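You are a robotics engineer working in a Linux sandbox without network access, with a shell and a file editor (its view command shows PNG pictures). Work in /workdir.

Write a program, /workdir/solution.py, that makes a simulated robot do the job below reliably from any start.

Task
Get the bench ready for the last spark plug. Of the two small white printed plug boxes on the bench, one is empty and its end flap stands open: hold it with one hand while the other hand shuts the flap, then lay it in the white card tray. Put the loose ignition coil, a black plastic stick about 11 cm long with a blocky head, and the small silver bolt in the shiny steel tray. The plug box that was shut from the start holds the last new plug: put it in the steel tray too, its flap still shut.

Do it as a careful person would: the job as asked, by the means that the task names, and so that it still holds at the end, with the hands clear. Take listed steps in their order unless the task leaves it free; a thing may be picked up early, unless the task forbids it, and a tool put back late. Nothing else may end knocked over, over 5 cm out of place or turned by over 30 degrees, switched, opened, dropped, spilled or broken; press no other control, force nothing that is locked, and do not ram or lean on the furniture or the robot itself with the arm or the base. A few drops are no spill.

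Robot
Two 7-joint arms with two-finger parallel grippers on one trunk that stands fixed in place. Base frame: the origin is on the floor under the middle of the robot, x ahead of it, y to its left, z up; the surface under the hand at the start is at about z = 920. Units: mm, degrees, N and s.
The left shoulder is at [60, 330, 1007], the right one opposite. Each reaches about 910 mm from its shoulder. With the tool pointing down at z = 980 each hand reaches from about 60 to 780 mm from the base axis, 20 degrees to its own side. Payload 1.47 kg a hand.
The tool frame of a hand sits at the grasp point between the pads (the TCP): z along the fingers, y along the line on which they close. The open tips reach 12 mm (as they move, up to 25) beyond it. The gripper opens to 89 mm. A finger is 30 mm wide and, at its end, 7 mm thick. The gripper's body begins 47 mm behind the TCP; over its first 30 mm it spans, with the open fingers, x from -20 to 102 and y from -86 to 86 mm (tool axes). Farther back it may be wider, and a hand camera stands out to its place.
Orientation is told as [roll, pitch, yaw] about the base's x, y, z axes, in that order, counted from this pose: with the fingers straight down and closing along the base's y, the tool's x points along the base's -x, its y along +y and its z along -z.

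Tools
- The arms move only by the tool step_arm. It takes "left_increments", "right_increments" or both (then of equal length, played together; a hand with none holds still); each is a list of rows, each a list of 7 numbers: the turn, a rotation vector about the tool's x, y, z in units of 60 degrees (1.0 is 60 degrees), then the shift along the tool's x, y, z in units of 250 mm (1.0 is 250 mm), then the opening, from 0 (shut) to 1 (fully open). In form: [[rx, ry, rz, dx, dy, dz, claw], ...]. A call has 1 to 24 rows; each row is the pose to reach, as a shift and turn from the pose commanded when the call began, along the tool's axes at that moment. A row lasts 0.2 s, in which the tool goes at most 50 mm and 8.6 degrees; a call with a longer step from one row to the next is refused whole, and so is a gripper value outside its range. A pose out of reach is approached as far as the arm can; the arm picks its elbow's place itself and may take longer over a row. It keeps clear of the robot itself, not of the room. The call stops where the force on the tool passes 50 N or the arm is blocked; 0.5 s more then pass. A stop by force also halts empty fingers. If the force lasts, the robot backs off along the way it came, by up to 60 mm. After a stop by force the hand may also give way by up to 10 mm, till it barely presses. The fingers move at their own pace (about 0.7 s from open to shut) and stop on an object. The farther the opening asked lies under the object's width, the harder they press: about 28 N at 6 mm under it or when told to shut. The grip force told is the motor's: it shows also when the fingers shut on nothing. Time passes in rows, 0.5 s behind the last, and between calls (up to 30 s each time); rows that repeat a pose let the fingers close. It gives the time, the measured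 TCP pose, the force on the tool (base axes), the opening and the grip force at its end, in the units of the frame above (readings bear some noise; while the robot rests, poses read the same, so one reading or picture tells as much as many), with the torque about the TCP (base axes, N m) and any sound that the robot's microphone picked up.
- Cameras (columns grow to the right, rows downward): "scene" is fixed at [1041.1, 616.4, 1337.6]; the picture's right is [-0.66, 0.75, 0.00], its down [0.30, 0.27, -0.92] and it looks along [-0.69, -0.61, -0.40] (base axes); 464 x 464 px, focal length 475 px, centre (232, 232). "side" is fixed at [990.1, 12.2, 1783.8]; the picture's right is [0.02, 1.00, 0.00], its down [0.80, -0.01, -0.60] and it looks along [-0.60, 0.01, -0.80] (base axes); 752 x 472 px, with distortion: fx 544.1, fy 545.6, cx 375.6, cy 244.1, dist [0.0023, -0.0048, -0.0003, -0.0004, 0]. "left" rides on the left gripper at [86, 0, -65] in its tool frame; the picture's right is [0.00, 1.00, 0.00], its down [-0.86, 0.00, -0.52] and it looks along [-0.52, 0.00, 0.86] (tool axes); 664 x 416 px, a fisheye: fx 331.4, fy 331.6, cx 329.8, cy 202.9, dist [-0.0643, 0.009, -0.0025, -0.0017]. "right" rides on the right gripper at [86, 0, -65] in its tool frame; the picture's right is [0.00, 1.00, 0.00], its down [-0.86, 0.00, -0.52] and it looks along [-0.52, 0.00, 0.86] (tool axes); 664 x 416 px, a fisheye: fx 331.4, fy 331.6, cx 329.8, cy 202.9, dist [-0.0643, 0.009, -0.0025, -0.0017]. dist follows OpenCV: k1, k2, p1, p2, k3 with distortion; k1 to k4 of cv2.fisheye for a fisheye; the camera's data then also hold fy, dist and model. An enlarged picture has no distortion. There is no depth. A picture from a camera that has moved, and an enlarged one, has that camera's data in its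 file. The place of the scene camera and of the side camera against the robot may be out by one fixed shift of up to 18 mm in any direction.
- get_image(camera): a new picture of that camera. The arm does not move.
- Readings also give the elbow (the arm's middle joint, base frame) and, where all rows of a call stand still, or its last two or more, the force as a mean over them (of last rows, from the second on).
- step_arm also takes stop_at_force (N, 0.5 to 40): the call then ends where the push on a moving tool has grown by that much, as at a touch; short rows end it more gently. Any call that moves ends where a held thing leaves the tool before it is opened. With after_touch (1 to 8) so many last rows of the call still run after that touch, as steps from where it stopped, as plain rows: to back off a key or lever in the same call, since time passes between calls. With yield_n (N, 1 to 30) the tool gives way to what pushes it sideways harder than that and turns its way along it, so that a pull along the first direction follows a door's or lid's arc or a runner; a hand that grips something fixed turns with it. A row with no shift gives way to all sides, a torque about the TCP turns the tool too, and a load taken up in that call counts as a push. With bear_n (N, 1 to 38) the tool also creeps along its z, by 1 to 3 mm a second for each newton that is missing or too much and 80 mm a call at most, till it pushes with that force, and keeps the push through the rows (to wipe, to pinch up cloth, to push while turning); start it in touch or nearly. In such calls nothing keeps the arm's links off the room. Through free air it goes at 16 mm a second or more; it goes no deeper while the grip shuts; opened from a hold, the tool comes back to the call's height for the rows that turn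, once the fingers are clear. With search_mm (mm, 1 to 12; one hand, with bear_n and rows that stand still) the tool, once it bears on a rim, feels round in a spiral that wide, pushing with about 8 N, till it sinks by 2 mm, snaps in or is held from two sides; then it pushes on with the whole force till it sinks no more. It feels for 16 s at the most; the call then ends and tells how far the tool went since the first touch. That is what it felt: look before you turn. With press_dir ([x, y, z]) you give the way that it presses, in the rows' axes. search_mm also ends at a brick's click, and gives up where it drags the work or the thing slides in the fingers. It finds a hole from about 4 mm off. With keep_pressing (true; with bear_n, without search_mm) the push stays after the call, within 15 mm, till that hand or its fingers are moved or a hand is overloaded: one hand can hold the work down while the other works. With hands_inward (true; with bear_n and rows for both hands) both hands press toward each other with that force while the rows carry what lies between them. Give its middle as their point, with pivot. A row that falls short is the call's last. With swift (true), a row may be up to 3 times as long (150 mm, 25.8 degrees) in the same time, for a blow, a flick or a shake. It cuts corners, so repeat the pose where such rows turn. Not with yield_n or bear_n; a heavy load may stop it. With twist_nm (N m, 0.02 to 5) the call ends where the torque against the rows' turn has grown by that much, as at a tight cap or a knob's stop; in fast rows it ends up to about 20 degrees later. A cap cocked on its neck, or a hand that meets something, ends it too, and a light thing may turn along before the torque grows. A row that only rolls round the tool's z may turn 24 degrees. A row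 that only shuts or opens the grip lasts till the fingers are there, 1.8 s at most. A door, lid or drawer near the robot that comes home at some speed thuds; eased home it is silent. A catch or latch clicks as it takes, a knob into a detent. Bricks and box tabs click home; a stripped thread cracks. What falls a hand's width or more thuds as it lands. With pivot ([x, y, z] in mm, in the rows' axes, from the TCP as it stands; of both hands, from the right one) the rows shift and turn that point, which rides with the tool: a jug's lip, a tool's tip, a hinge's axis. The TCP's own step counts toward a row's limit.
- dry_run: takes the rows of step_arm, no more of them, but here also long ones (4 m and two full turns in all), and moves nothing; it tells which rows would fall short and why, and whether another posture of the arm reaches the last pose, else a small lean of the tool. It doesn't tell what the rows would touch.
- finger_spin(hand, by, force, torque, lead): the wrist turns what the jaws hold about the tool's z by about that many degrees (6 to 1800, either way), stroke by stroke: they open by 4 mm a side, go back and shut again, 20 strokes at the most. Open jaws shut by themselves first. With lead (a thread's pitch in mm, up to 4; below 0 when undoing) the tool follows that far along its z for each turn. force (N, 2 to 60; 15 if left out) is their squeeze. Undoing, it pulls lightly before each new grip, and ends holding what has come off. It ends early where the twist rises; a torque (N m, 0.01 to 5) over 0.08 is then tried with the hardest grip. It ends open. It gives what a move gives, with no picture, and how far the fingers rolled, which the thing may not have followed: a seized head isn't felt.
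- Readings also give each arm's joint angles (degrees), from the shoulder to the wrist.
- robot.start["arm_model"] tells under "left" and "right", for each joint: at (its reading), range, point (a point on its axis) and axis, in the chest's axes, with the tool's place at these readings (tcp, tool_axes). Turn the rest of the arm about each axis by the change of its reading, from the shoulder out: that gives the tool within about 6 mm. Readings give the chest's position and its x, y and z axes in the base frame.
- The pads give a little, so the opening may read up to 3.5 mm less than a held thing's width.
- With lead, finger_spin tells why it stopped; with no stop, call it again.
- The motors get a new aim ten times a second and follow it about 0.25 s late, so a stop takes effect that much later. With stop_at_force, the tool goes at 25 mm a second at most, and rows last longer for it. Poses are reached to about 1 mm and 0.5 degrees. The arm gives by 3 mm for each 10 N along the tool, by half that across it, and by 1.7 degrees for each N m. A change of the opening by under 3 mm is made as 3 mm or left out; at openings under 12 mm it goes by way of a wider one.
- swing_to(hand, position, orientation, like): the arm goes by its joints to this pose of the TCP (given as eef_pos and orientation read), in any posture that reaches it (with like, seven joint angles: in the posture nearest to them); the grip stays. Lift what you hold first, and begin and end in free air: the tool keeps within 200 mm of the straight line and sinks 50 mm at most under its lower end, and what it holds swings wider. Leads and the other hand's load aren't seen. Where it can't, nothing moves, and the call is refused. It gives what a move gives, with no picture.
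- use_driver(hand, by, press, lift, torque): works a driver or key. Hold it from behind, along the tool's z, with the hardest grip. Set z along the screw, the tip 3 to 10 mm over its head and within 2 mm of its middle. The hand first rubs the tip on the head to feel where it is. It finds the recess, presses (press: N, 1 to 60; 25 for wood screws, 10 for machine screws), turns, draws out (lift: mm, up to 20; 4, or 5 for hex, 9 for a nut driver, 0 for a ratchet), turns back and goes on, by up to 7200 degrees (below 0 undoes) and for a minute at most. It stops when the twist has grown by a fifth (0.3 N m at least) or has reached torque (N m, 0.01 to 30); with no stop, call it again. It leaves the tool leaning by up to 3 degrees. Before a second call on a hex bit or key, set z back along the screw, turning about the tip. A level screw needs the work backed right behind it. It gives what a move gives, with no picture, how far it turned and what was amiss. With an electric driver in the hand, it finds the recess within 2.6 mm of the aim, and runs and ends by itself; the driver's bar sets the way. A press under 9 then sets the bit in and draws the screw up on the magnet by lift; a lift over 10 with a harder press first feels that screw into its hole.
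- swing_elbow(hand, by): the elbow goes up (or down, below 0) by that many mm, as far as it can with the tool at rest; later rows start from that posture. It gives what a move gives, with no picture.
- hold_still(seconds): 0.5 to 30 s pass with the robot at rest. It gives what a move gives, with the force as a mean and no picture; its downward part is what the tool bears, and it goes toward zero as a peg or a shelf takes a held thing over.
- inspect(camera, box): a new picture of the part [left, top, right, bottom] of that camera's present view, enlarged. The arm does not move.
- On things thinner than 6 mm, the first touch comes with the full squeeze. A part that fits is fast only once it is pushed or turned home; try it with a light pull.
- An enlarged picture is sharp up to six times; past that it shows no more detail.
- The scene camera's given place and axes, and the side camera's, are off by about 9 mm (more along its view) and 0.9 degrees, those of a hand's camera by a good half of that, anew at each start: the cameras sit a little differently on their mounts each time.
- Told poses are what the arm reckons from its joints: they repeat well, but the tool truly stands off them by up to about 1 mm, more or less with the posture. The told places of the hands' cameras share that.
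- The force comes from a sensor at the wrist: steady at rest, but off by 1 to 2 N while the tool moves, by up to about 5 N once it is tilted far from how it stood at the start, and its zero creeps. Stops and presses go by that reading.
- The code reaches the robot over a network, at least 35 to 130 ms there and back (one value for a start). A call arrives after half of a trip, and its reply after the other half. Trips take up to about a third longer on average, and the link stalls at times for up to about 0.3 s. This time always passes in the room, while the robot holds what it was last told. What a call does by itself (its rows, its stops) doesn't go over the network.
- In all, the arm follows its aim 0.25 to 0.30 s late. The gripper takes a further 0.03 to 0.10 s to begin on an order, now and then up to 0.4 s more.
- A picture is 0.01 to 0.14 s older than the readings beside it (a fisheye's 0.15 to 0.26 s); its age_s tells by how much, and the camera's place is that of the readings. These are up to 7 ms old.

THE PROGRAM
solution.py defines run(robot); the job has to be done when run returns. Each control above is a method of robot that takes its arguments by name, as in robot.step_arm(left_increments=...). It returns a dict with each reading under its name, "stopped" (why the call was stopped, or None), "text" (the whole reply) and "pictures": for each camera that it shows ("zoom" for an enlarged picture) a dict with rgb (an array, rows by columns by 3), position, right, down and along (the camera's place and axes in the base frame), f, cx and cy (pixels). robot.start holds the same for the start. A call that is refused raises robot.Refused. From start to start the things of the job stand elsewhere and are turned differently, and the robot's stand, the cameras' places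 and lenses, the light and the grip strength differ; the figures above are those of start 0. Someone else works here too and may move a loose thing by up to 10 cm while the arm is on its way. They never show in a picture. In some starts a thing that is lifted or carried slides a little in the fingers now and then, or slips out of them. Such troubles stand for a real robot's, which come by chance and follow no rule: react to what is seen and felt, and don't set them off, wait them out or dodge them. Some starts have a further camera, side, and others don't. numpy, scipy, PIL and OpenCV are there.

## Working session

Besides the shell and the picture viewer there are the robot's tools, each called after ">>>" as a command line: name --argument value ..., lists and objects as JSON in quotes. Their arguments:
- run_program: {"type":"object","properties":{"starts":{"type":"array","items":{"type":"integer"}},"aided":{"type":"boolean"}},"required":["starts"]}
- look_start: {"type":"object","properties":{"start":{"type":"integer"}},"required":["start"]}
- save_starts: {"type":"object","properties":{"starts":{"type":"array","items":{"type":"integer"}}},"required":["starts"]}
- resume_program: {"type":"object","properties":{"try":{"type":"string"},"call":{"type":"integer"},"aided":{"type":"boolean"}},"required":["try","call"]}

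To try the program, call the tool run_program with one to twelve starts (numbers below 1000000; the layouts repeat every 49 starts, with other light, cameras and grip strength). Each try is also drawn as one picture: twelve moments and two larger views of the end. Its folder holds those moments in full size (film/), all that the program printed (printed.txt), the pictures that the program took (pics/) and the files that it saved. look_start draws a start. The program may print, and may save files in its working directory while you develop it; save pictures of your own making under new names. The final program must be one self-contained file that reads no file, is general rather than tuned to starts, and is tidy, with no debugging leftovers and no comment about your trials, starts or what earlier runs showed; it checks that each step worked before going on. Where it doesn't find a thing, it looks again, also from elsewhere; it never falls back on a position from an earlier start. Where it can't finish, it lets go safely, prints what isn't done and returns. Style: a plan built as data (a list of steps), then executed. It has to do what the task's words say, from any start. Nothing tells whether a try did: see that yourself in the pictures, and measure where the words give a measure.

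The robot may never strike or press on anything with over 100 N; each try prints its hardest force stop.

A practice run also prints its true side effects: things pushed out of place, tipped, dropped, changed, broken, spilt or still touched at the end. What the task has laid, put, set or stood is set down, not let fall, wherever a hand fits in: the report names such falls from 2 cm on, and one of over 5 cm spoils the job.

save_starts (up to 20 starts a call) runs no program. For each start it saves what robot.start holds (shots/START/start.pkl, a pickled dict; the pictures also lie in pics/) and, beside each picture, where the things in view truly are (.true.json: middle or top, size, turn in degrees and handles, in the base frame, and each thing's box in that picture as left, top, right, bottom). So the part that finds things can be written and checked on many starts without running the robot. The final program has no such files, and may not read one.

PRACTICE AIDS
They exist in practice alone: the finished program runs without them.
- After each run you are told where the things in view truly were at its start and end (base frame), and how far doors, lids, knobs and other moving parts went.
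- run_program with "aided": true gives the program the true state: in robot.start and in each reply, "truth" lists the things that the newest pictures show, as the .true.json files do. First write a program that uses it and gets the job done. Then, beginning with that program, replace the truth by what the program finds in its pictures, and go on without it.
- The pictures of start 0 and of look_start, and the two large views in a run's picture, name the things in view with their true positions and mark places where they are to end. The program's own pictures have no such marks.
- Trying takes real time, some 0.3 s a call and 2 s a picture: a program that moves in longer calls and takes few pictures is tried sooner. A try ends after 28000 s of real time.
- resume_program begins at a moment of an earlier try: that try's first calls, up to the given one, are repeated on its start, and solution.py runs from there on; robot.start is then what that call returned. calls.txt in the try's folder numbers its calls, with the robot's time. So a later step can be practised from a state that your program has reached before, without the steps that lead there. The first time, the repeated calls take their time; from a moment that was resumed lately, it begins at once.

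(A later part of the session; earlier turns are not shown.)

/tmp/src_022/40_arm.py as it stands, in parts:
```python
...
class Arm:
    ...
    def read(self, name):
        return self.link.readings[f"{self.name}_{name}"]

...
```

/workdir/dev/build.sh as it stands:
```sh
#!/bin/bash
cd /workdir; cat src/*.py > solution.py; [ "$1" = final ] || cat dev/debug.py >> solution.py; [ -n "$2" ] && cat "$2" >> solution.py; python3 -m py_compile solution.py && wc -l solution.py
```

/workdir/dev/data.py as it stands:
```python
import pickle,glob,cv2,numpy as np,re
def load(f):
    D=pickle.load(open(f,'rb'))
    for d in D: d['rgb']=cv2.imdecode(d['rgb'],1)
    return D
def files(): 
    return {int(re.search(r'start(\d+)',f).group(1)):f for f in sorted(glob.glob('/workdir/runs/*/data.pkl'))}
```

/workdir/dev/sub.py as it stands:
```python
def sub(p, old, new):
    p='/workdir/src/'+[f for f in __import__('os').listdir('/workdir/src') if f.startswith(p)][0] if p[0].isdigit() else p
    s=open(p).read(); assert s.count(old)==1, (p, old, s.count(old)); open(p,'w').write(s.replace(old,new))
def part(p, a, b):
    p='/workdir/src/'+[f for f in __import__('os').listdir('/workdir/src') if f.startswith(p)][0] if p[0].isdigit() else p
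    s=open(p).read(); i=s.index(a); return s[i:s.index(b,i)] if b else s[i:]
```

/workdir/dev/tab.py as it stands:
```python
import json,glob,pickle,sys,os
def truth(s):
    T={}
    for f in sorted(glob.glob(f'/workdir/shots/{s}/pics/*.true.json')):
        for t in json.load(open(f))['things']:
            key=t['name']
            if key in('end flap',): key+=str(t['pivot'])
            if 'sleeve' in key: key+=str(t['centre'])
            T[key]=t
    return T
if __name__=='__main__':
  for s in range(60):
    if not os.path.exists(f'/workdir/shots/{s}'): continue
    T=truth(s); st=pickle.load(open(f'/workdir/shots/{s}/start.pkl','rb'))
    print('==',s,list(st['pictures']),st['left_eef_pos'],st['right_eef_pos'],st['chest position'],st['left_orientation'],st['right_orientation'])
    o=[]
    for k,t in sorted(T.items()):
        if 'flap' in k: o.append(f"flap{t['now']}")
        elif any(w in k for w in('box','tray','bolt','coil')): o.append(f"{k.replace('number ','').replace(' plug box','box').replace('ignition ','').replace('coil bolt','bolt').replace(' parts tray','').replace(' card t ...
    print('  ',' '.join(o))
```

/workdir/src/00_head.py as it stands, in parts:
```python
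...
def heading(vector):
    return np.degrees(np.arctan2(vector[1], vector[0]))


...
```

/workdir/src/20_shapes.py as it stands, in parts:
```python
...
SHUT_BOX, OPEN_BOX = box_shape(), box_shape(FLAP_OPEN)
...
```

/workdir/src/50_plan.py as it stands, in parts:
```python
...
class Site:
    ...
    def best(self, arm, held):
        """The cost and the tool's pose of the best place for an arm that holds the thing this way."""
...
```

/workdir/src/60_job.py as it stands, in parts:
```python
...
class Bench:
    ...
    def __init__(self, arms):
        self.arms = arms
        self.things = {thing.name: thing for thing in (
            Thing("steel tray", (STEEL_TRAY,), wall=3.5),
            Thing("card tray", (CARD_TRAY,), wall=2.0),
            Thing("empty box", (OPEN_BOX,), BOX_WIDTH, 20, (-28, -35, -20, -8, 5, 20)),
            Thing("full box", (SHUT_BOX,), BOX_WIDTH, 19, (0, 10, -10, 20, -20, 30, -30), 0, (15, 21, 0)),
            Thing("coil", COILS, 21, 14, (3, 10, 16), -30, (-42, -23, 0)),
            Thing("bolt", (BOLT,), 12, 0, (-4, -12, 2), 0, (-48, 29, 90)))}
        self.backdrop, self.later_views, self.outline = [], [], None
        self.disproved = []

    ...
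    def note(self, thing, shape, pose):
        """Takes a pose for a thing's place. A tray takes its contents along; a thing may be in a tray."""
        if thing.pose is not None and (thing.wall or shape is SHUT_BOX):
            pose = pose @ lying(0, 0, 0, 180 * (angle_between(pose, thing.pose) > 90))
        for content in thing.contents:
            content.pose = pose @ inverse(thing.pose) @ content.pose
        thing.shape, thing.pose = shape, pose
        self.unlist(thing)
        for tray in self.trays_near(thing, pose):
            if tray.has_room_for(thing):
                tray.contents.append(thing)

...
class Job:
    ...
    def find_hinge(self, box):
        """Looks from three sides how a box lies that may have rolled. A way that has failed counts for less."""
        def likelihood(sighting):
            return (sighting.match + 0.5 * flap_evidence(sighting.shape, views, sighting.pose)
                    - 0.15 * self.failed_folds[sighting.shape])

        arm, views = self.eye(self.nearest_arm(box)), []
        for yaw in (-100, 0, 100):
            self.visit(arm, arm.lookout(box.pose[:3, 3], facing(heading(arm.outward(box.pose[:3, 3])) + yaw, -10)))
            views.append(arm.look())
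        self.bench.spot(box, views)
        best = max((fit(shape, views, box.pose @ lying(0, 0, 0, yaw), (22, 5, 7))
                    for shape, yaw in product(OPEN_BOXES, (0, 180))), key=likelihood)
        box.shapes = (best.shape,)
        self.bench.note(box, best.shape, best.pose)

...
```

```bash
cd /workdir && python3 - <<'E'
exec(open('dev/sub.py').read())
sub('60','''        """Takes a pose for a thing's place. A tray takes its contents along; a thing may be in a tray."""
        if thing.pose is not None and (thing.wall or shape is SHUT_BOX):
''','''        """Takes a pose for a thing's place; a thing whose two ends look alike keeps its heading.

        A tray takes its contents along, and a thing may be in a tray.
        """
        if thing.pose is not None and (thing.wall or shape is SHUT_BOX or shape.roll == 180):
''')
sub('60','''        box.shapes = (best.shape,)
        self.bench.note''','''        box.shapes, box.pose = (best.shape,), best.pose
        self.bench.note''')
sub('60','(0, 10, -10, 20, -20, 30, -30), 0','(0, 10, -10), 0')
E
dev/build.sh; ls shots | tr '\n' ' '; head -30 dev/ev.py; nproc
```

```text
1930 solution.py
0 1 10 11 12 13 14 15 16 17 18 19 2 20 21 22 23 24 25 26 27 28 29 3 30 31 32 33 34 35 36 37 38 39 4 40 41 42 43 44 45 46 47 48 49 5 50 51 52 53 54 55 56 57 58 59 6 7 8 9 exec(open('/workdir/dev/lab.py').read())
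np.set_printoptions(precision=2)
def tpose(T,n):
    t=T[n]; c=np.array(t['centre'],float)
    if n=='ignition coil': return lying(*c,98)@frame((0,9.7,0))
    if n=='coil bolt': return lying(*c,35)
    return lying(*c,t['yaw'])
NAMES=['number 1 plug box','number 3 plug box','ignition coil','coil bolt','white card tray','steel parts tray']
def ident(T,p):
    n=min(NAMES,key=lambda n:apart(tpose(T,n),p)); d=inverse(tpose(T,n))@p
    return f"{n[:12]:12s} {d[0,3]:5.1f} {d[1,3]:5.1f} {heading(d[:,0]):6.1f}" if apart(tpose(T,n),p)<30 else f"? {p[0,3]:4.0f} {p[1,3]:4.0f}".ljust(31)
def show(g): return f"M{g.merit:5.2f}{chr(42) if g.sure else chr(32)} e{g.edges:.2f} m{g.marks:5.2f} in{g.inner:.2f} ar{g.around:.2f} seen{g.seen:.2f}"
if __name__=='__main__':
  for s in (4,48):
    V=views(s); T=V[-1].truth; S=[v for v in V if v.tag in('start','survey')]
    for sh in (BOX,COIL,BOLT,CARD_TRAY,STEEL_TRAY):
        t=time.time(); P=likely_poses(sh,S,WORK_AREA,BENCH,4); t1=time.time()-t
        for p in P:
            W=best_views(S,p[:3,3]); t=time.time()
            for sh2 in ((BOX,OPEN_BOX) if sh is BOX else (sh,)):
                g=max((fit(sh2,W,p@lying(0,0,0,a),(20,4,6) if sh is BOX else (8,6,8)) for a in ((0,180) if sh.two_ended else (0,))),key=lambda g:g.edges+.25*g.marks)
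                print(s,f'{sh2.name[:13]:13s}',ident(T,g.pose),show(g),f'{t1:.1f} {time.time()-t:.1f}')
2
```

```bash
cd /workdir && cat dev/lab.py | head -40; timeout 550 python3 dev/plantest.py $(seq 0 48) 2>&1 | cut -c1-200
```

```text
import sys,glob,time,os,pickle
sys.path.insert(0,'/workdir/dev')
from data import *; from mont import mont
for f in sorted(glob.glob('/workdir/src/*.py')): exec(compile(open(f).read(),f,'exec'))
np.set_printoptions(precision=1,suppress=True,linewidth=200)
_a=np.radians(31.12)
MOUNT=frame((86,0,-64),np.c_[(0,1,0),(-np.cos(_a),0,-np.sin(_a)),(-np.sin(_a),0,np.cos(_a))])
def mk(d,err=np.eye(4)):
    told=frame(d['position'],np.c_[d['right'],d['down'],d['along']])
    v=View(d,told@inverse(MOUNT),d['gap'],err); v.tag=d['tag']; v.truth=d.get('truth'); v.hand=d['hand']; return v
def views(s):
    D=load(files()[s]); f=f'/tmp/cal{s}.pkl'
    if os.path.exists(f): E=pickle.load(open(f,'rb'))
    else:
        E={h:calibrate([mk(d) for d in D if d['hand']==h and d['tag'] in('start','survey')],np.eye(4)) for h in HANDS}; pickle.dump(E,open(f,'wb'))
    return [mk(d,E[d['hand']]) for d in D if 'zoom' not in d['tag']]
def bgr(x): return np.ascontiguousarray(np.clip(x,0,255).astype(np.uint8)[:,:,::-1])
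from tab import truth as start_truth
def start_views(s):
    st=pickle.load(open(f'/workdir/shots/{s}/start.pkl','rb')); out=[]
    for h in HANDS:
        d=dict(st['pictures'][h]); d.update(gap=88.8,tag='start',hand=h,truth=start_truth(s)); out.append(mk(d))
    return out
 0 empty: r-28(1)[ 8. -0.]            coil: l3(0)[-12.  22.] bolt: l-4(2)[-46. -30.] full : r0(4)[ 15. -21.]            2s
 1 empty: r-28(1)                     coil: l3R-16(1)    bolt: l-4(1)       full : r0R8(0)                     2s
 2 empty: r-28(1)                     coil: l3R-8(1)     bolt: l-4(1)       full : r0L20(0)                    2s
 3 empty: r-28(1)                     coil: l3(1)        bolt: l-4(1)       full : l0L20(1)                    2s
 4 empty: r-8(2)                      coil: l3R-8(1)     bolt: l-4(1)       full : l0L30R8(1)                  2s
 5 empty: r-28(1)                     coil: l3R-8(1)     bolt: l-4(1)       full : l0L30R8(1)                  2s
 6 empty: r-28(1)[ 8. -0.]            coil: l3(0)[ 12. -23.] bolt: l-4(2)[47. 30.] full : l0L20(0)[-15.  21.]         2s
 7 empty: r-28(1)                     coil: l3(1)        bolt: l-4(1)       full : l0L20(1)                    2s
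 8 empty: r-28S20(1)                  coil: l3R-8(1)     bolt: l-4(1)       full : r0L10(0)                    2s
 9 empty: r-28(1)                     coil: l3R-8(0)     bolt: l-4(2)       full : r0(1)                       2s
10 empty: l-28R-16(1)                 coil: l3R-8(0)     bolt: l-4(2)       full : l0L30R8(0)                  2s
11 empty: l-28R-16(1)                 coil: l3R-16(1)    bolt: l-4(1)       full : r0L10R8(inf) >1> l0(1)      3s
12 empty: r-28(1)[8. 0.]              coil: l3R-8(0)[-12.  22.] bolt: l-4(1)[-46. -30.] full : r0(0)[ 15. -21.]            2s
13 empty: r-28(1)                     coil: l3(1)        bolt: l-4(1)       full : r0L30(1)                    2s
14 empty: r-28(1)                     coil: l3R-8(1)     bolt: l-4(1)       full : r0L20(0)                    2s
15 empty: r-28(1)                     coil: l3R-8(1)     bolt: l-4(1)       full : r0(1)                       2s
16 empty: l-28L-10(1)                 coil: l3R-8(1)     bolt: l-4(1)       full : l0L30R8(1)                  2s
17 empty: r-28(1)                     coil: l3R-8(0)     bolt: l-4(1)       full : l0L30R8(1)                  2s
18 empty: r-28(1)[-8. -0.]            coil: l3(1)[-12.  22.] bolt: l-4(1)[-46. -30.] full : r0L10(0)[ 15. -21.]         2s
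19 empty: r-28L10(2)                  coil: l3R-16(0)    bolt: l-4(2)       full : r0L10R8(1)                  2s
20 empty: r-28L-10(1)                 coil: l3R-8(1)     bolt: l-4(1)       full : r0L20(0)                    2s
21 empty: r-28(1)                     coil: l3R-8(1)     bolt: l-4(1)       full : r0(0)                       2s
22 empty: l-28R-8(1)                  coil: l3R-16(1)    bolt: l-4(1)       full : r0L10R8(inf) >1> l0(1)      3s
23 empty: r-28(1)                     coil: l3R-8(1)     bolt: l-4(1)       full : r0L10(1)                    2s
24 empty: r-28(1)[-8.  0.]            coil: l3R-8(0)[-12.  22.] bolt: l-4(1)[-47. -30.] full : l0L30R8(1)[ 15. -21.]       2s
25 empty: r-28R8(2)                   coil: l3(0)        bolt: l-4(1)       full : l0L30(1)                    2s
26 empty: l-28R-8(2)                  coil: l3R-8(0)     bolt: l-4(1)       full : l0L30R8(1)                  2s
27 empty: r-28(1)                     coil: l3R-8(0)     bolt: l-4(2)       full : r0L10(1)                    2s
28 empty: r-28(1)                     coil: l3(1)        bolt: l-4(1)       full : r0(1)                       2s
29 empty: r-28(1)                     coil: l3R-8(0)     bolt: l2L-10(2)    full : r0L20(1)                    2s
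30 empty: r-28(1)[-8.  0.]            coil: l3R-8(0)[ 12. -22.] bolt: l-4(1)[46. 30.] full : r0(0)[-15.  21.]            2s
31 empty: r-28(1)                     coil: l3R-8(0)     bolt: l-4(1)       full : r0(0)                       2s
32 empty: r-28L20(inf) >0> r-28(1)    coil: l3R-8(1)     bolt: l-4(1)       full : r0L30(0)                    2s
33 empty: r-28(1)                     coil: l3R-16(0)    bolt: l-4(1)       full : r0L10R8(2)                  2s
34 empty: r-28(1)                     coil: l3R-8(1)     bolt: l-4(1)       full : r0L20(0)                    2s
35 empty: r-28(2)                     coil: l3(1)        bolt: l-4(1)       full : l0L30(1)                    2s
36 empty: r-28L10R-16(2)[ 8. -0.]     coil: l3R-16(0)[ 12. -22.] bolt: l-4(1)[46. 30.] full : l0L30R16(0)[-15.  21.]      2s
37 empty: r-28(1)                     coil: l3(0)        bolt: l-4(2)       full : l0L20(0)                    2s
38 empty: r-28(1)                     coil: l3R-16(1)    bolt: l-4(1)       full : r10L30R8(3)                 2s
39 empty: r-28(1)                     coil: l3R-8(1)     bolt: l-4(1)       full : l0L30R8(1)                  2s
40 empty: r-28(2)                     coil: l3R-16(1)    bolt: l-4(1)       full : r0L10R8(0)                  2s
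41 empty: r-28L10R8(2)                coil: l3R-16(0)    bolt: l-4(1)       full : l0L30R16(1)                 2s
42 empty: r-28(1)[ 8. -0.]            coil: l3(0)[ 12. -22.] bolt: l-4(2)[46. 30.] full : l0L30R8(0)[-15.  21.]       2s
43 empty: r-28(1)                     coil: l3R-16(0)    bolt: l-4(1)       full : r0L30R8(0)                  2s
44 empty: r-28S-20(1)                 coil: l3R-16(1)    bolt: l-4(1)       full : l0L30R16(1)                 3s
45 empty: l-28L-10(1)                 coil: l3R-8(0)     bolt: l-4(1)       full : r0L10(2)                    2s
46 empty: r-28(1)                     coil: l3L30R-16S40(0) bolt: l-4(2)       full : r0R24(inf) >1> l0(0)        3s
47 empty: r-8(2)                      coil: l3R-8(0)     bolt: l-4(1)       full : r0L20(0)                    2s
48 empty: r-28(1)[-8.  0.]            coil: l3(0)[-12.  22.] bolt: l-4(2)[-46. -30.] full : l0L30(0)[ 15. -21.]         2s
```

```bash
cd /workdir && cat dev/rollrig.py | head -60; dev/build.sh dbg dev/rollrig.py
```

```text
# ---- DEV: roll the empty box by handing it over a quarter turn apart
_PLANS = [[1], [-1], [1, 1], [-1, -1]]
_rig = {}
_cf = clear_flap_work_pose
def clear_flap_work_pose(holder, pusher, room):
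    if 'todo' not in _rig:
        st = holder.link.robot.start
        _rig['todo'] = list(_PLANS[int(abs(st['right_eef_pos'][0] * 10 + st['left_eef_pos'][1] * 10)) % 4])
    if not _rig['todo']: return _cf(holder, pusher, room)
    sign = _rig['todo'].pop(); pusher.park(); job = _S['job']; box = holder.load
    best = None
    for yaw, x in product(range(0, 360, 15), (400, 480, 560)):
        b = rolled(lying(x, 0, BENCH + 170, yaw), 45 * sign); b2 = rolled(b, -90 * sign)
        h = b @ inverse(holder.held); t = b2 @ frame((25, 0, 14), facing(0)); t0 = b2 @ frame((25, 0, 74), facing(0))
        if h[1, 2] * holder.side > -0.5 or t[1, 2] * pusher.side > -0.5: continue
        c = holder.strain(h) + pusher.strain(t) + pusher.strain(t0)
        if best is None or c < best[0]: best = c, b2, h, t, t0
    c, b2, h, t, t0 = best; _log('INJECT plan', c)
    holder.glide(shifted(holder.pose, 40 * Z)); holder.carry(h)
    pusher.swing(t0); pusher.glide(t, 55, 10); pusher.set_gap(20)
    holder.let_go(); holder.released = None; holder.set_gap(55)
    pusher.load, pusher.held, pusher.trusted = box, inverse(pusher.pose) @ b2, True
    holder.glide(holder.pose @ frame(-70 * Z), stride=15); holder.park()
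    pusher.glide(levelled(b2, BENCH + 130) @ inverse(pusher.held))
    job.put_aside(pusher, pusher); box.fell_at = box.pose; box.detour = 13
    _log('INJECT roll', sign, _p(box.pose), 'left', _rig['todo'])
    raise Trouble('injected roll')
_wrap(Job, 'find_hinge', lambda r, dt, j, box: _log('HINGE', box.shape.roll, {s.roll: n for s, n in j.failed_folds.items()}, _p(box.pose)))
1960 solution.py
```

>>> run_program --starts '[7,6]'

```text
start 7: the program ran to its end; ended at 437 s after 233 calls; force stops 0; side effects: none; picture: runs/030_start7/film.png
truly, at the start (base frame, mm): number 1 plug box middle [393.0, -237.0, 932.0], turned 164.0 degrees; end flap middle [335.0, -220.0, 953.0], turned to 130.0 degrees (shut 0.0, open 170.0); white card tray middle [319.0, -73.0, 935.0], turned 6.0 degrees; coil bolt middle [305.0, 204.0, 925.0], turned -90.0 degrees; steel parts tray middle [428.0, 350.0, 932.0], turned 98.0 degrees; ignition coil middle [707.0, 389.0, 932.0], turned -82.0 degrees; number 3 plug box middle [650.0, -100.0, 932.0], turned -90.0 degrees; cardboard plug sleeve middle [473.0, -30.0, 927.0], turned -80.0 degrees; cardboard plug sleeve middle [514.0, -104.0, 927.0], turned -150.0 degrees; old number 1 spark plug middle [646.0, 216.0, 927.0], turned 113.0 degrees; old number 2 spark plug middle [660.0, 161.0, 927.0], turned 96.0 degrees
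truly, at the end (base frame, mm): number 1 plug box middle [329.0, -73.0, 936.0], turned -174.0 degrees; end flap middle [279.0, -78.0, 937.0], turned to -0.0 degrees (shut 0.0, open 170.0); white card tray middle [319.0, -73.0, 935.0], turned 6.0 degrees; coil bolt middle [468.0, 309.0, 929.0], turned -114.0 degrees; steel parts tray middle [428.0, 350.0, 932.0], turned 98.0 degrees; ignition coil middle [417.0, 334.0, 936.0], turned -82.0 degrees; number 3 plug box middle [447.0, 368.0, 936.0], turned -82.0 degrees; end flap middle [454.0, 319.0, 936.0], turned to 0.0 degrees (shut 0.0, open 170.0); blue rag middle [545.0, -485.0, 926.0], its own corners [[473.0, -627.0, 923.0], [478.0, -626.0, 929.0], [480.0, -345.0, 929.0], [476.0, -346.0, 923.0]], 53% lying open; red screwdriver middle [585.0, 615.0, 933.0], turned -31.0 degrees
truly, parts that move: end flap turns from 0 (shut) to 170 (open) degrees: 130 at the start, -0 to 130 on the way, -0 at the end; blue ratchet square drive turns from 0 (shut) to 360 (open) degrees: 0 at the start, 0 to 0 on the way, 0 at the end; blue ratchet reverse lever turns from -25 (shut) to 25 (open) degrees: 25 at the start, 25 to 25 on the way, 25 at the end; end flap turns from 0 (shut) to 170 (open) degrees: 130 at the start, 130 to 130 on the way, 130 at the end; end flap turns from 0 (shut) to 170 (open) degrees: 0 at the start, 0 to 0 on the way, 0 at the end; end flap turns from 0 (shut) to 170 (open) degrees: 129.9 at the start, 129.9 to 129.9 on the way, 129.9 at the end; end flap turns from 0 (shut) to 170 (open) degrees: 129.9 at the start, 129.9 to 129.9 on the way, 129.9 at the end; end flap turns from 0 (shut) to 170 (open) degrees: 129.9 at the start, 129.9 to 129.9 on the way, 129.9 at the end
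Trying to shut the flap of the empty box: injected roll.
Trying to shut the flap of the empty box: injected roll.
Trying to shut the flap of the empty box: the empty box is no longer where it was.
The bench is ready.

start 6: the program ran to its end; ended at 454 s after 257 calls; force stops 0; side effects: none; picture: runs/030_start6/film.png
truly, at the start (base frame, mm): number 1 plug box middle [655.0, -240.0, 932.0], turned 120.0 degrees; end flap middle [625.0, -188.0, 953.0], turned to 130.0 degrees (shut 0.0, open 170.0); white card tray middle [309.0, -218.0, 935.0], turned 43.0 degrees; coil bolt middle [305.0, 203.0, 925.0], turned -90.0 degrees; steel parts tray middle [483.0, 297.0, 932.0], turned -176.0 degrees; ignition coil middle [707.0, 389.0, 932.0], turned -82.0 degrees; number 3 plug box middle [650.0, -100.0, 932.0], turned -90.0 degrees; cardboard plug sleeve middle [514.0, -104.0, 927.0], turned -150.0 degrees; cardboard plug sleeve middle [473.0, -30.0, 927.0], turned -80.0 degrees
truly, at the end (base frame, mm): number 1 plug box middle [309.0, -218.0, 936.0], turned 43.0 degrees; end flap middle [345.0, -183.0, 937.0], turned to -0.0 degrees (shut 0.0, open 170.0); white card tray middle [309.0, -218.0, 935.0], turned 43.0 degrees; coil bolt middle [527.0, 333.0, 929.0], turned -27.0 degrees; steel parts tray middle [483.0, 297.0, 932.0], turned -176.0 degrees; ignition coil middle [500.0, 285.0, 936.0], turned 5.0 degrees; number 3 plug box middle [466.0, 316.0, 936.0], turned 5.0 degrees; blue rag middle [544.0, -485.0, 926.0], its own corners [[473.0, -627.0, 923.0], [478.0, -626.0, 929.0], [480.0, -345.0, 929.0], [476.0, -346.0, 923.0]], 53% lying open; end flap middle [516.0, 320.0, 936.0], turned to 0.0 degrees (shut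 0.0, open 170.0); red screwdriver middle [585.0, 615.0, 933.0], turned -31.0 degrees
truly, parts that move: end flap turns from 0 (shut) to 170 (open) degrees: 130 at the start, -0 to 130 on the way, -0 at the end; blue ratchet square drive turns from 0 (shut) to 360 (open) degrees: 0 at the start, 0 to 0 on the way, 0 at the end; blue ratchet reverse lever turns from -25 (shut) to 25 (open) degrees: 25 at the start, 25 to 25 on the way, 25 at the end; end flap turns from 0 (shut) to 170 (open) degrees: 130 at the start, 130 to 130 on the way, 130 at the end; end flap turns from 0 (shut) to 170 (open) degrees: 0 at the start, 0 to 0 on the way, 0 at the end; end flap turns from 0 (shut) to 170 (open) degrees: 130 at the start, 130 to 130 on the way, 130 at the end; end flap turns from 0 (shut) to 170 (open) degrees: 130 at the start, 130 to 130 on the way, 130 at the end; end flap turns from 0 (shut) to 170 (open) degrees: 130 at the start, 130 to 130 on the way, 130 at the end
Trying to shut the flap of the empty box: injected roll.
Trying to shut the flap of the empty box: injected roll.
Trying to put the coil in the steel tray: the coil is not between the fingers.
Trying to put the full box in the steel tray: the fingers hold something wider than the full box.
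Trying to put the full box in the steel tray: the full box had first to be drawn clear of what lies by it.
The bench is ready.
```

```bash
cd /workdir && dev/L 030_start6 0 9999 | grep -v "flap 0" | sed -n '30,120p' | cut -c1-190; echo; dev/L 030_start7 0 9999 | grep -v "flap 0" | sed -n '28,50p' | cut -c1-190
```

```text
[ 91 169.8] set_down empty box tool (360.2,59.1,947.3 h-150) thing (381.7,71.4,932.5 h-150)
[100 186.8] spot empty box M0.56* e0.61 m-0.03 in1.00 ar0.11 seen1.00 (381.4,70.9,932.5 h-151)  [[0.56, 0.08, 0.04]]  0.6s
[100 186.8] INJECT roll -1 (381.4,70.9,932.5 h-151) left []
[100 186.8] PRINT Trying to shut the flap of the empty box: injected roll.
[100 186.8] ===== shut the flap of the empty box
[109 197.1] spot empty box M0.57* e0.59 m-0.02 in1.00 ar0.06 seen1.00 (382.4,70.9,932.5 h-150)  [[0.57, 0.2, 0.01]]  1.2s
[109 197.1] HINGE 180 {} (383.2,71.4,932.5 h-150)
[109 197.1] grasp empty box left along -28 flip 180 lean 0 roll 0 skew 0 open 41 crowd 0.0 onward 1.4 0.2s
[112 202.3] spot empty box M0.62* e0.71 m0.00 in0.85 ar0.03 seen1.00 (383.5,71.2,932.5 h-150)  [[0.62, 0.18, 0.01]]  0.5s
[112 202.3] grasp empty box left along -28 flip 180 lean 0 roll 0 skew 0 open 41 crowd 0.0 onward 1.4 0.2s
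[115 205.8] spot empty box M0.48* e0.66 m0.00 in0.81 ar0.21 seen1.00 (382.8,71,932.5 h-151)  [[0.56, 0.33, -0]]  0.6s
[124 222.2] held empty box nominal 0.71 (409.8,-25.1,1063.8 h-90 pitch15 roll-0) fit 0.74 M0.60* e0.74 m0.00 in0.76 ar0.04 seen0.59 (409.8,-24.8,1063.3 h-90 pitch16 roll-0)  
[131 240.1] mouth 0.00 []
[131 240.1] ===== lay the empty box in the card tray
[135 249.8] spot card tray M0.66* e0.73 m0.00 in1.00 ar0.25 seen0.61 (308.4,-217.8,920.0 h43)  [[0.66, 0.15]]  0.3s
[135 249.8] set_down empty box tool (287.9,-236.9,950.4 h-137) thing (308.4,-217.8,936.0 h43)
[143 264.4] spot card tray M0.74* e0.76 m0.00 in1.00 ar0.06 seen1.00 (308.8,-217.7,920.0 h43)  [[0.74, 0, -0.13]] ['empty box'] 0.3s
[143 264.4] spot empty box M0.60* e0.61 m-0.00 in1.00 ar0.01 seen1.00 (309.1,-217.5,936.0 h43)  [[-0.18]]  0.4s
[143 264.4] ===== put the coil in the steel tray
[143 264.4] grasp coil left along 3 flip 180 lean 0 roll 0 skew 0 open 37 crowd 0.0 onward 0.1 0.2s
[146 268.7] spot coil M0.85* e0.69 m0.78 in0.97 ar0.02 seen1.00 (697.1,387.9,932.0 h99)  [[0.85, 0.53, -0.1]]  0.6s
[146 268.7] grasp coil left along 3 flip 180 lean 0 roll 0 skew 0 open 37 crowd 0.0 onward 0.1 0.1s
[149 272.1] spot coil M0.81* e0.64 m0.85 in0.97 ar0.04 seen1.00 (696.8,389.8,932.0 h98)  [[0.78, -0.19]]  0.5s
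[153 279.2] PRINT Trying to put the coil in the steel tray: the coil is not between the fingers.
[153 279.2] ===== put the coil in the steel tray
[157 284.6] spot coil M0.91* e0.71 m0.88 in0.97 ar0.02 seen1.00 (692.3,400.3,932.0 h101)  [[0.91, 0.14, -0.13]]  0.7s
[157 284.6] grasp coil left along 3 flip 180 lean 0 roll 0 skew 0 open 37 crowd 0.0 onward 0.1 0.0s
[159 286.7] spot coil M0.91* e0.71 m0.88 in0.97 ar0.02 seen1.00 (692.4,400.4,932.0 h101)  [[0.91, -0.12]]  0.5s
[159 286.7] grasp coil left along 3 flip 180 lean 0 roll 0 skew 0 open 37 crowd 0.0 onward 0.1 0.1s
[162 289.9] spot coil M0.85* e0.67 m0.84 in0.98 ar0.03 seen1.00 (691.8,402.6,932.0 h101)  [[0.85, -0.11]]  0.5s
[169 302] spot steel tray M0.69* e0.83 m0.00 in0.89 ar0.39 seen0.54 (483.9,296.6,920.0 h4)  [[0.21]]  0.3s
[169 302] set_down coil tool (494.5,274.8,950.5 h4) thing (497.5,275,935.5 h-176)
[177 316.6] spot steel tray M0.76* e0.84 m0.00 in1.00 ar0.39 seen1.00 (483.1,295.9,920.0 h4)  [[0.76, 0.19]] ['coil'] 0.3s
[177 316.6] spot coil M0.66* e0.72 m-0.10 in0.95 ar0.02 seen1.00 (496.6,273.7,935.5 h-176)  [[]]  0.3s
[177 316.6] ===== put the bolt in the steel tray
[177 316.6] grasp bolt left along -4 flip 0 lean 0 roll 0 skew 0 open 28 crowd 0.0 onward 2.1 0.4s
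[180 320.8] spot bolt M0.74* e0.76 m0.00 in1.00 ar0.02 seen1.00 (305.5,203.2,924.5 h34)  [[0.74, 0.11, -0.34]]  0.4s
[180 320.8] grasp bolt left along -4 flip 0 lean 0 roll 0 skew 0 open 28 crowd 0.0 onward 2.1 0.3s
[183 324.3] spot bolt M0.76* e0.83 m0.00 in0.99 ar0.05 seen1.00 (305.2,202.4,924.5 h33)  [[0.76, 0.51, 0.05]]  0.4s
[190 335.2] spot steel tray M0.74* e0.81 m0.00 in1.00 ar0.35 seen0.64 (482.9,297.9,920.0 h5)  [[0.74]] ['coil'] 0.3s
[190 335.2] set_down bolt tool (527,327.7,950.4 h95) thing (526.7,331.7,928.0 h95)
[198 347.2] spot steel tray M0.83* e0.86 m0.00 in1.00 ar0.16 seen0.95 (482.4,298.8,920.0 h4)  [[0.83, 0.01]] ['coil', 'bolt'] 0.3s
[198 347.2] spot bolt M0.52* e0.63 m0.00 in1.00 ar0.09 seen1.00 (526.6,332.7,928.0 h94)  [[-0.16, -0.21, -0.37]]  0.4s
[198 347.2] ===== put the full box in the steel tray
[198 347.2] grasp full box left along -10 flip 0 lean 20 roll 0 skew 0 open 41 crowd 0.0 onward 0.1 0.4s
[201 353.8] spot full box M0.98* e0.86 m0.91 in0.93 ar0.19 seen1.00 (648.8,-101.1,932.5 h-90)  [[0.98, 0.06, -0.11]]  0.5s
[201 353.8] grasp full box left along -10 flip 0 lean 30 roll 24 skew 0 open 41 crowd 10.0 onward 0.1 1.6s
[205 360.4] spot full box M0.97* e0.82 m0.86 in0.92 ar0.05 seen1.00 (648.3,-100.6,932.5 h-90)  [[0.97, 0.03, -0.34]]  0.7s
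[209 369.4] PRINT Trying to put the full box in the steel tray: the fingers hold something wider than the full box.
[209 369.4] ===== put the full box in the steel tray
[213 373.6] spot full box M0.93* e0.77 m0.76 in0.95 ar0.03 seen1.00 (646.9,-101.8,932.5 h-91)  [[0.93, -0.02, -0.35]]  0.3s
[213 373.6] grasp full box left along 0 flip 0 lean 20 roll 0 skew 0 open 41 crowd 32.1 onward 0.1 1.0s
[216 378] spot full box M1.00* e0.88 m0.94 in0.91 ar0.18 seen1.00 (647.6,-102.5,932.5 h-91)  [[1, -0.12, -0.33]]  0.3s
[216 378] grasp full box left along 0 flip 0 lean 20 roll 0 skew 0 open 41 crowd 34.3 onward 0.1 1.0s
[216 378] DRAW full box left [-20.   0.   0.] (647.6,-102.5,932.5 h-91)
[225 398.4] spot full box M0.97* e0.80 m0.92 in0.91 ar0.04 seen1.00 (646.7,-102.7,932.5 h-90)  [[0.97, 0.26, -0.29]]  0.3s
[225 398.4] PRINT Trying to put the full box in the steel tray: the full box had first to be drawn clear of what lies by it.
[225 398.4] ===== put the full box in the steel tray
[225 398.4] grasp full box left along -10 flip 0 lean 30 roll 24 skew 0 open 41 crowd 5.5 onward 0.1 1.1s
[228 403.8] spot full box M0.93* e0.77 m0.77 in0.95 ar0.02 seen1.00 (646.9,-102.3,932.5 h-90)  [[0.92, 0.04, -0.34]]  0.4s
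[228 403.8] grasp full box left along 0 flip 0 lean 20 roll 0 skew 0 open 41 crowd 0.0 onward 0.1 0.2s
[232 409.3] spot full box M0.97* e0.90 m0.95 in0.82 ar0.21 seen1.00 (647.2,-103.1,932.5 h-90)  [[0.97, -0.03, -0.14]]  0.3s
[239 422.3] spot steel tray M0.81* e0.88 m0.00 in1.00 ar0.32 seen0.66 (482.9,296.3,920.0 h5)  [[0.81]] ['coil', 'bolt'] 0.3s
[239 422.3] set_down full box tool (459.8,315.6,954.0 h5 pitch20 roll0) thing (466.3,316.1,936.0 h5)
[248 437.1] spot steel tray M0.81* e0.86 m0.00 in0.99 ar0.27 seen1.00 (482.9,296.3,920.0 h4)  [[0.81]] ['coil', 'bolt', 'full box'] 0.3s
[248 437.1] spot full box M0.51* e0.42 m0.69 in0.93 ar0.09 seen1.00 (466.6,315.9,936.0 h4)  [[]]  0.3s
[248 437.1] ===== look into the trays once more
[251 441.1] spot steel tray M0.82* e0.85 m0.00 in0.99 ar0.11 seen1.00 (482.8,297,920.0 h4)  [[0.82]] ['coil', 'bolt', 'full box'] 0.2s
[251 441.1] spot coil M0.58* e0.55 m0.30 in0.94 ar0.02 seen1.00 (496.3,274.9,935.5 h-176)  [[-0.07]]  0.4s
[251 441.1] spot bolt M0.41  e0.48 m0.00 in1.00 ar0.06 seen1.00 (527,331,928.0 h94)  [[-0.09, -0.2, -0.31]]  0.4s
[251 441.1] spot full box M0.76* e0.62 m0.80 in0.91 ar0.02 seen1.00 (466.5,316.5,936.0 h4)  [[]]  0.3s
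[256 450.3] spot card tray M0.71* e0.72 m0.00 in1.00 ar0.04 seen1.00 (308.7,-218.9,920.0 h43)  [[0.71, -0]] ['empty box'] 0.3s
[256 450.3] spot empty box M0.47* e0.48 m0.00 in1.00 ar0.01 seen1.00 (309,-218.7,936.0 h43)  [[-0.4]]  0.4s
[256 450.3] ===== take the hands clear
[257 453.6] PRINT The bench is ready.

[ 80 161.6] INJECT plan 2.9226120975829373
[ 90 184.5] ASIDE empty box
[ 90 184.5] set_down empty box tool (324.6,60,946.0 h150 pitch-0 roll-1) thing (346.7,47.6,932.5 h150)
[ 99 202] spot empty box M0.52* e0.57 m0.00 in1.00 ar0.14 seen1.00 (347.6,47.8,932.5 h150)  [[0.52, 0.27, -0.18]]  0.6s
[ 99 202] INJECT roll 1 (347.6,47.8,932.5 h150) left []
[ 99 202] PRINT Trying to shut the flap of the empty box: injected roll.
[ 99 202] ===== shut the flap of the empty box
[110 218.2] spot empty box M0.56* e0.57 m0.00 in1.00 ar0.02 seen1.00 (347.1,47.4,932.5 h150)  [[0.56, 0.21, -0.01]]  1.3s
[110 218.2] HINGE 180 {} (347.4,47.3,932.5 h149)
[110 218.2] grasp empty box left along -28 flip 180 lean 0 roll 0 skew 0 open 41 crowd 0.0 onward 1.3 0.2s
[113 224.5] spot empty box M0.59* e0.69 m0.00 in0.82 ar0.01 seen1.00 (345.8,47.7,932.5 h149)  [[0.59, 0.21, -0]]  0.6s
[113 224.5] grasp empty box left along -28 flip 180 lean 0 roll 0 skew 0 open 41 crowd 0.0 onward 1.3 0.2s
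[116 228.2] spot empty box M0.63* e0.76 m0.00 in0.81 ar0.11 seen1.00 (390,18,932.5 h149)  [[0.63, 0.38, -0.06]]  0.5s
[116 228.2] PRINT Trying to shut the flap of the empty box: the empty box is no longer where it was.
[116 228.2] ===== shut the flap of the empty box
[127 243.3] spot empty box M0.63* e0.71 m0.00 in0.86 ar0.02 seen1.00 (390.5,17.9,932.5 h149)  [[0.63, 0.16, -0.03]]  1.1s
[127 243.3] HINGE 180 {} (390.5,17.9,932.5 h149)
[127 243.3] grasp empty box left along 5 flip 180 lean -10 roll 0 skew 0 open 34 crowd 1.8 onward 1.1 0.7s
[130 250] spot card tray M0.56* e0.65 m0.00 in1.00 ar0.31 seen0.95 (316.9,-73.7,920.0 h6)  [[0.56, 0.06, -0.03]]  0.3s
[130 250] spot empty box M0.61* e0.72 m0.00 in0.83 ar0.06 seen1.00 (390.7,17.8,932.5 h148)  [[0.6, 0.24, 0.08]]  0.6s
[130 250] grasp empty box left along 5 flip 180 lean -10 roll 0 skew 0 open 34 crowd 0.9 onward 1.1 0.7s
[133 254.4] spot empty box M0.48* e0.62 m0.00 in0.80 ar0.09 seen1.00 (389.6,17.9,932.5 h149)  [[0.48, 0.25, 0.11]]  0.6s
[143 273.8] held empty box nominal 0.71 (450.5,-144.7,1063.7 h-90 pitch14 roll-0) fit 0.72 M0.28  e0.72 m0.00 in0.14 ar0.05 seen0.45 (450.5,-143.9,1064.3 h-90 pitch14 roll-0)  
```

View /workdir/runs/030_start6/film.png

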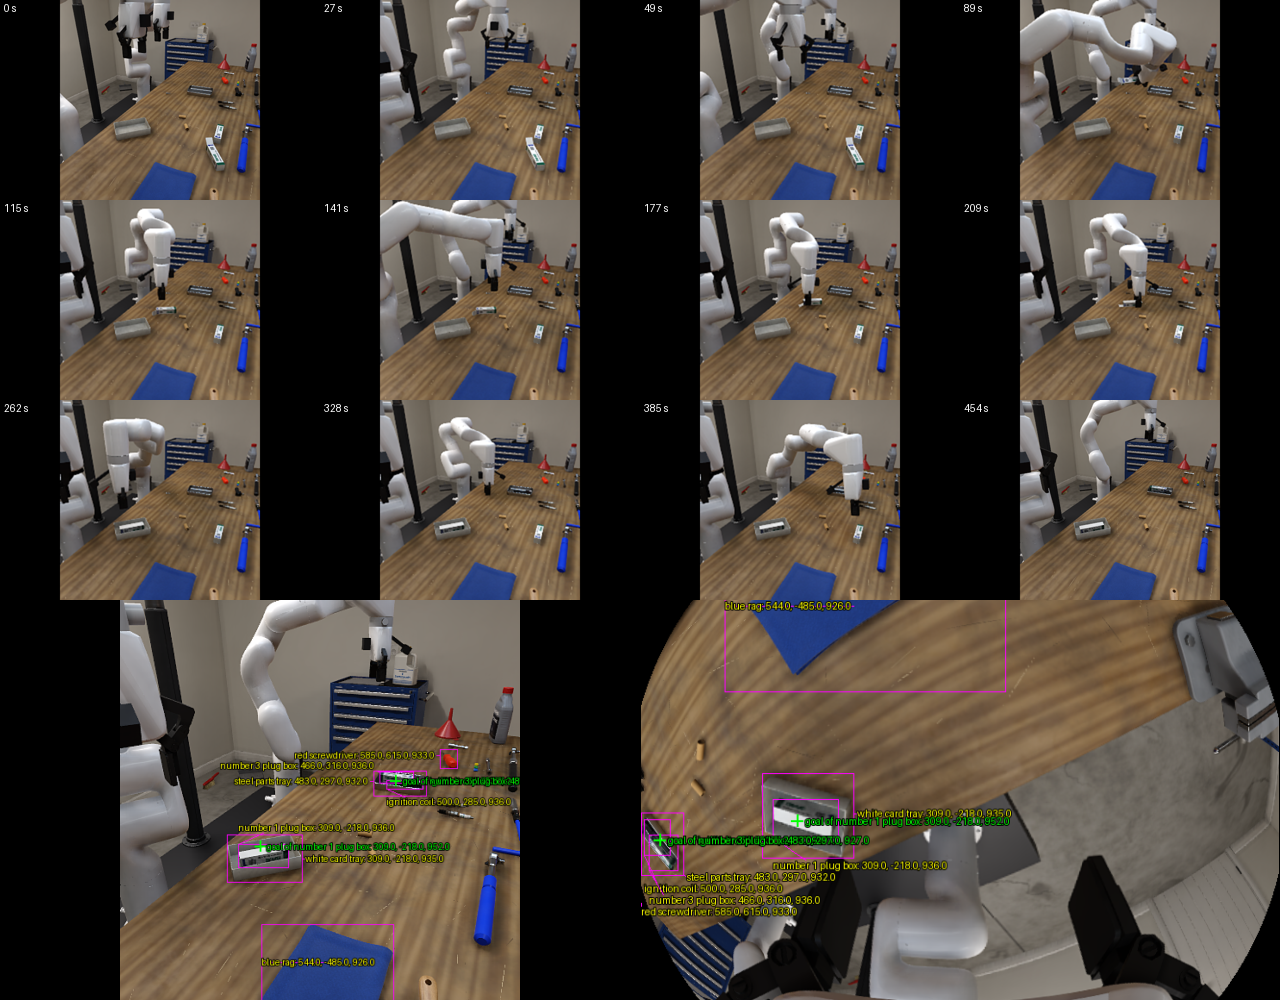

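```bash
cd /workdir && cat dev/roomimg.py; cat dev/vw.py; sed -n 1,200p dev/debug.py | grep -n "room\|save\|pickle" ; ls runs/030_start6 | head -20; python3 dev/vw.py 2 030_start6:198,201,205,213,216,225
```

```text
import sys; sys.path.insert(0,'/workdir/dev')
from beside import *
ims=[]
for a in sys.argv[1:]:
    run,n,name=a.split(':'); n=int(n); D=load(run)
    b,setk=bench_for(D,n); nxt=[d for d in D if d['n']>n][0]; setk(nxt); t=b.things[name]
    b.later_views=[view(d) for d in D if d['n']<=n and d['tag']!='look over the bench' and d['load'] is None and d['tool'][2,3]>S.LOOKOUT_HEIGHT-20][-2:]
    sheet=S.Sheet.around(t.pose[:3,3],100,1.5); r=b.room(sheet,t)
    v=view(at(D,n)); flat,valid=v.flat(sheet,S.BENCH+10,v.rgb.astype(np.float32))
    im=cv2.resize(np.ascontiguousarray(flat[...,::-1]).astype(np.uint8),None,fx=3,fy=3,interpolation=cv2.INTER_CUBIC)
    m=cv2.resize((r.distances<0).astype(np.uint8),None,fx=3,fy=3,interpolation=0)
    cv2.drawContours(im,cv2.findContours(m,cv2.RETR_LIST,cv2.CHAIN_APPROX_NONE)[0],-1,(0,0,255),1)
    ims.append(label(im,a))
mont(ims,4,'/tmp/m.png')
"""helpers to load the views of a run"""
import pickle, glob, sys, cv2, numpy as np
src = ''.join(open(f).read() for f in sorted(glob.glob('/workdir/src/*.py')))
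import types
S = types.ModuleType('S'); sys.modules['S'] = S
exec(compile(src, 'src', 'exec'), S.__dict__)
np.set_printoptions(precision=2, suppress=True, linewidth=200)
def load(run):
    D = pickle.load(open(glob.glob(f'/workdir/runs/{run}/views.pkl')[0], 'rb'))
    last = {}
    for d in D: last[d['hand']] = d['err']
    for d in D: d['err'] = last[d['hand']]
    return D
def view(d):
    p = dict(d); p['rgb'] = cv2.imdecode(d['rgb'], 1)
    return S.View(p, d['tool'], d['gap'], d['err'])
def at(D, n): return [d for d in D if d['n'] == n][-1]
def bgr(v, mask=False):
    im = np.ascontiguousarray(v.rgb[..., ::-1]).astype(np.uint8)
    if mask:
        cs = cv2.findContours((v.clear > .5).astype(np.uint8), cv2.RETR_LIST, cv2.CHAIN_APPROX_NONE)[0]
        cv2.drawContours(im, cs, -1, (255, 0, 255), 1)
    return im
def dots(im, v, pts, c=(0, 0, 255), r=1):
    for u in v.pixels(pts): cv2.circle(im, (int(round(u[0])), int(round(u[1]))), r, c, -1) if r else im.__setitem__((int(np.clip(u[1],0,im.shape[0]-1)), int(np.clip(u[0],0,im.shape[1]-1))), c)
def mont(ims, cols, out, scale=1):
    h = max(i.shape[0] for i in ims); w = max(i.shape[1] for i in ims)
    ims = [cv2.copyMakeBorder(i if i.ndim == 3 else cv2.cvtColor(i, cv2.COLOR_GRAY2BGR), 0, h - i.shape[0], 0, w - i.shape[1], 0) for i in ims]
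    while len(ims) % cols: ims.append(np.zeros_like(ims[0]))
    m = np.vstack([np.hstack(ims[k:k + cols]) for k in range(0, len(ims), cols)])
    cv2.imwrite(out, cv2.resize(m, None, fx=scale, fy=scale, interpolation=cv2.INTER_AREA if scale < 1 else cv2.INTER_CUBIC))
def label(im, t): cv2.putText(im, str(t), (4, 16), 0, .55, (0, 255, 255), 2); return im
if __name__ == '__main__':
    ims = []
    for a in sys.argv[2:]:
        run, ns = a.split(':'); D = load(run)
        for n in ns.split(','): ims.append(label(bgr(view(at(D, int(n))), True), f'{run}:{n}'))
    mont(ims, int(sys.argv[1]), '/tmp/m.png')
4:import time as _time, pickle as _pickle, traceback as _tb
58:_wrap(None, 'best_grasp', lambda g, dt, arms, t, room, on: _log('grasp', t.name, g.arm.name, 'along', g.along, 'flip', g.flip, 'lean', g.lean, 'roll', g.roll, 'skew', g.skew, 'open', g.opening, f'crowd {g.crowding(room):.1f} onward {on(g.arm, g.held()):.1f} {dt:.1f}s'))
77:    finally: _pickle.dump(_DATA, open('views.pkl', 'wb'))
calls.txt
film
film.png
log.txt
pics
printed.txt
solution.py
views.pkl
```

View /tmp/m.png

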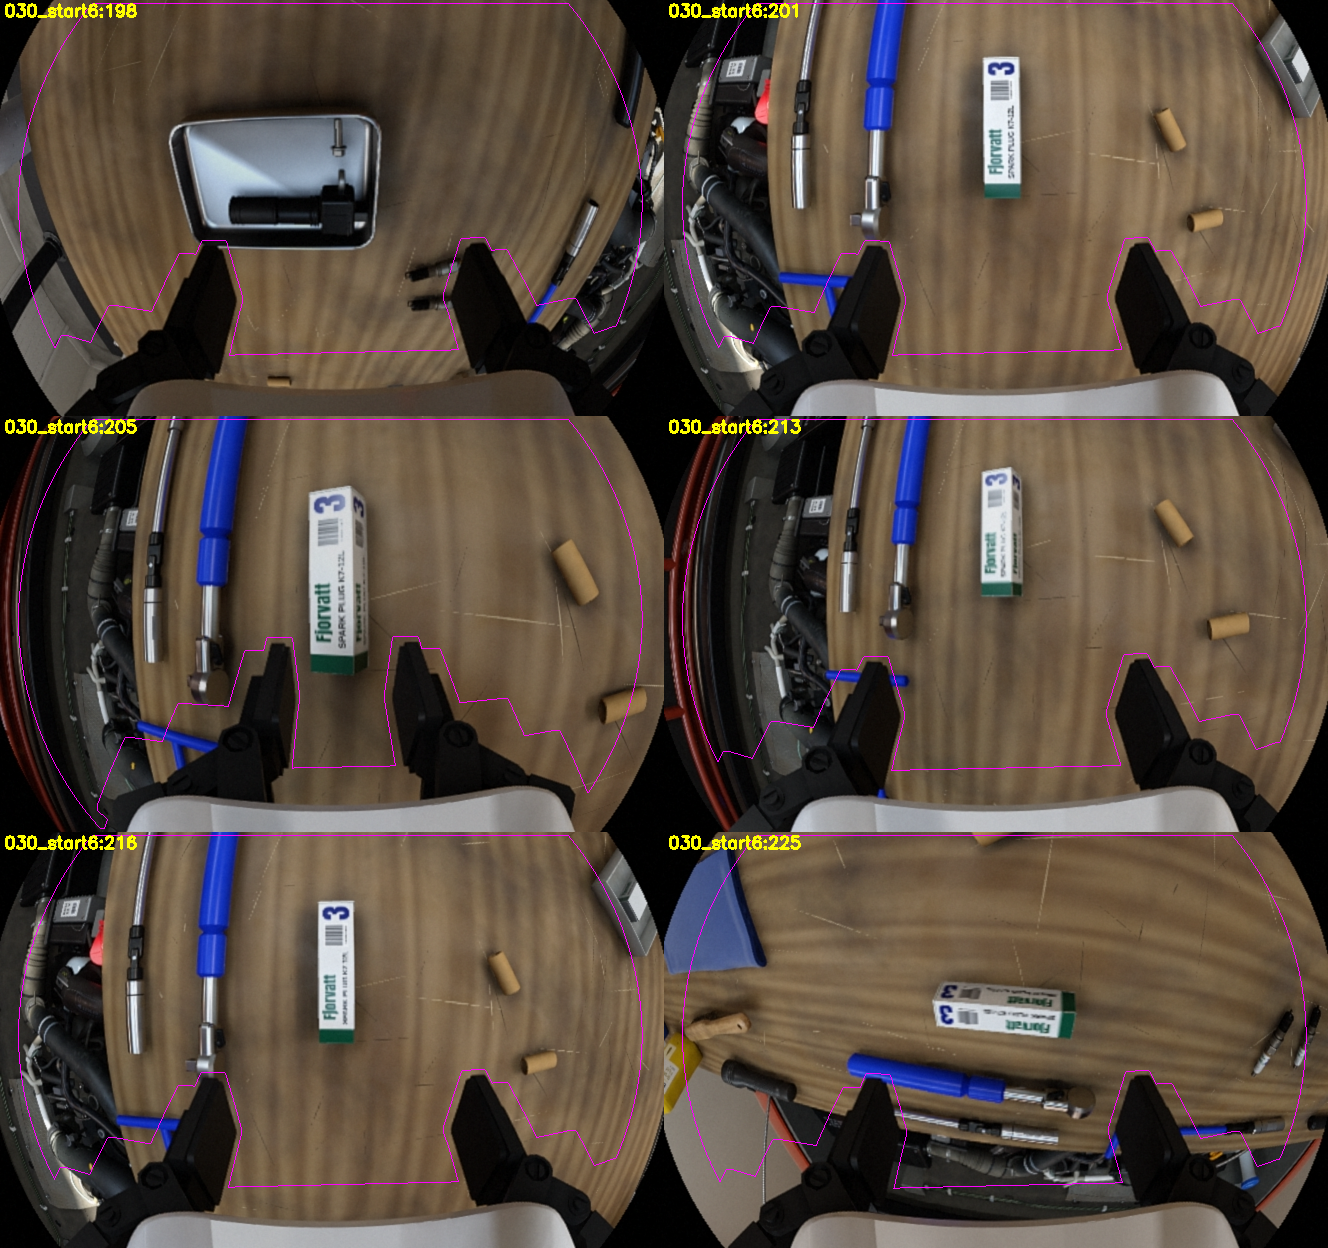

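```bash
cd /workdir && cat dev/beside.py | head -50; python3 dev/roomimg.py "030_start6:198:full box" "030_start6:201:full box" "030_start6:213:full box" "030_start6:216:full box"
```

```text
import sys; sys.path.insert(0,'/workdir/dev')
from vw import *
def bench_for(D, n):
    class A: pass
    arms=[]
    for s in (-1,1):
        a=A(); a.shoulder=np.array([60,330*s,1007.]); a.load=None; arms.append(a)
    b=S.Bench(arms)
    sv=[view(d) for d in D if d['tag']=='look over the bench' and d['n']>0]
    first=[d for d in D if d['tag']!='look over the bench' and d['n']>0][0]
    def setk(d):
        for name,(pose,k,op) in d['known'].items():
            t=b.things[name]; t.pose=pose; t.shape=S.OPEN_BOX if op else (S.SHUT_BOX if 'box' in name else t.shapes[k]); t.confirmed=True
    setk(first); b.outline=S.bench_outline(sv); b.backdrop=b.leave_out(sv,b.lying_things())
    return b,setk
if __name__=='__main__':
    run=sys.argv[1]; D=load(run); ns=[int(x) for x in sys.argv[2].split(',')]
    b,setk=bench_for(D,ns[0]); t=b.things['bolt']; t.fell_at=np.eye(4)
    def show(g): return f"M{g.merit:.2f} e{g.edges:.2f} in{g.inner:.2f} ar{g.around:.2f} seen{g.seen:.2f} {g.pose[:3,3]} h{S.heading(g.pose[:3,0]):.0f} fair {g.fair} bare {b.was_bare(t,g.pose)}"
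    _s=S.search
    def srch(*a,**k):
        r=_s(*a,**k)
        for g in r: print('    ',show(g))
        return r
    S.search=srch
    for group in [[n] for n in ns]+[ns[1:]]:
        setk(at(D,min(d['n'] for d in D if d['n']>group[-1]) if False else group[-1]))
        print(group, at(D,group[-1])['truth']['coil bolt']['centre'])
        r=b.turned_up(t,[view(at(D,n)) for n in group]); print('  ->',len(r))
```

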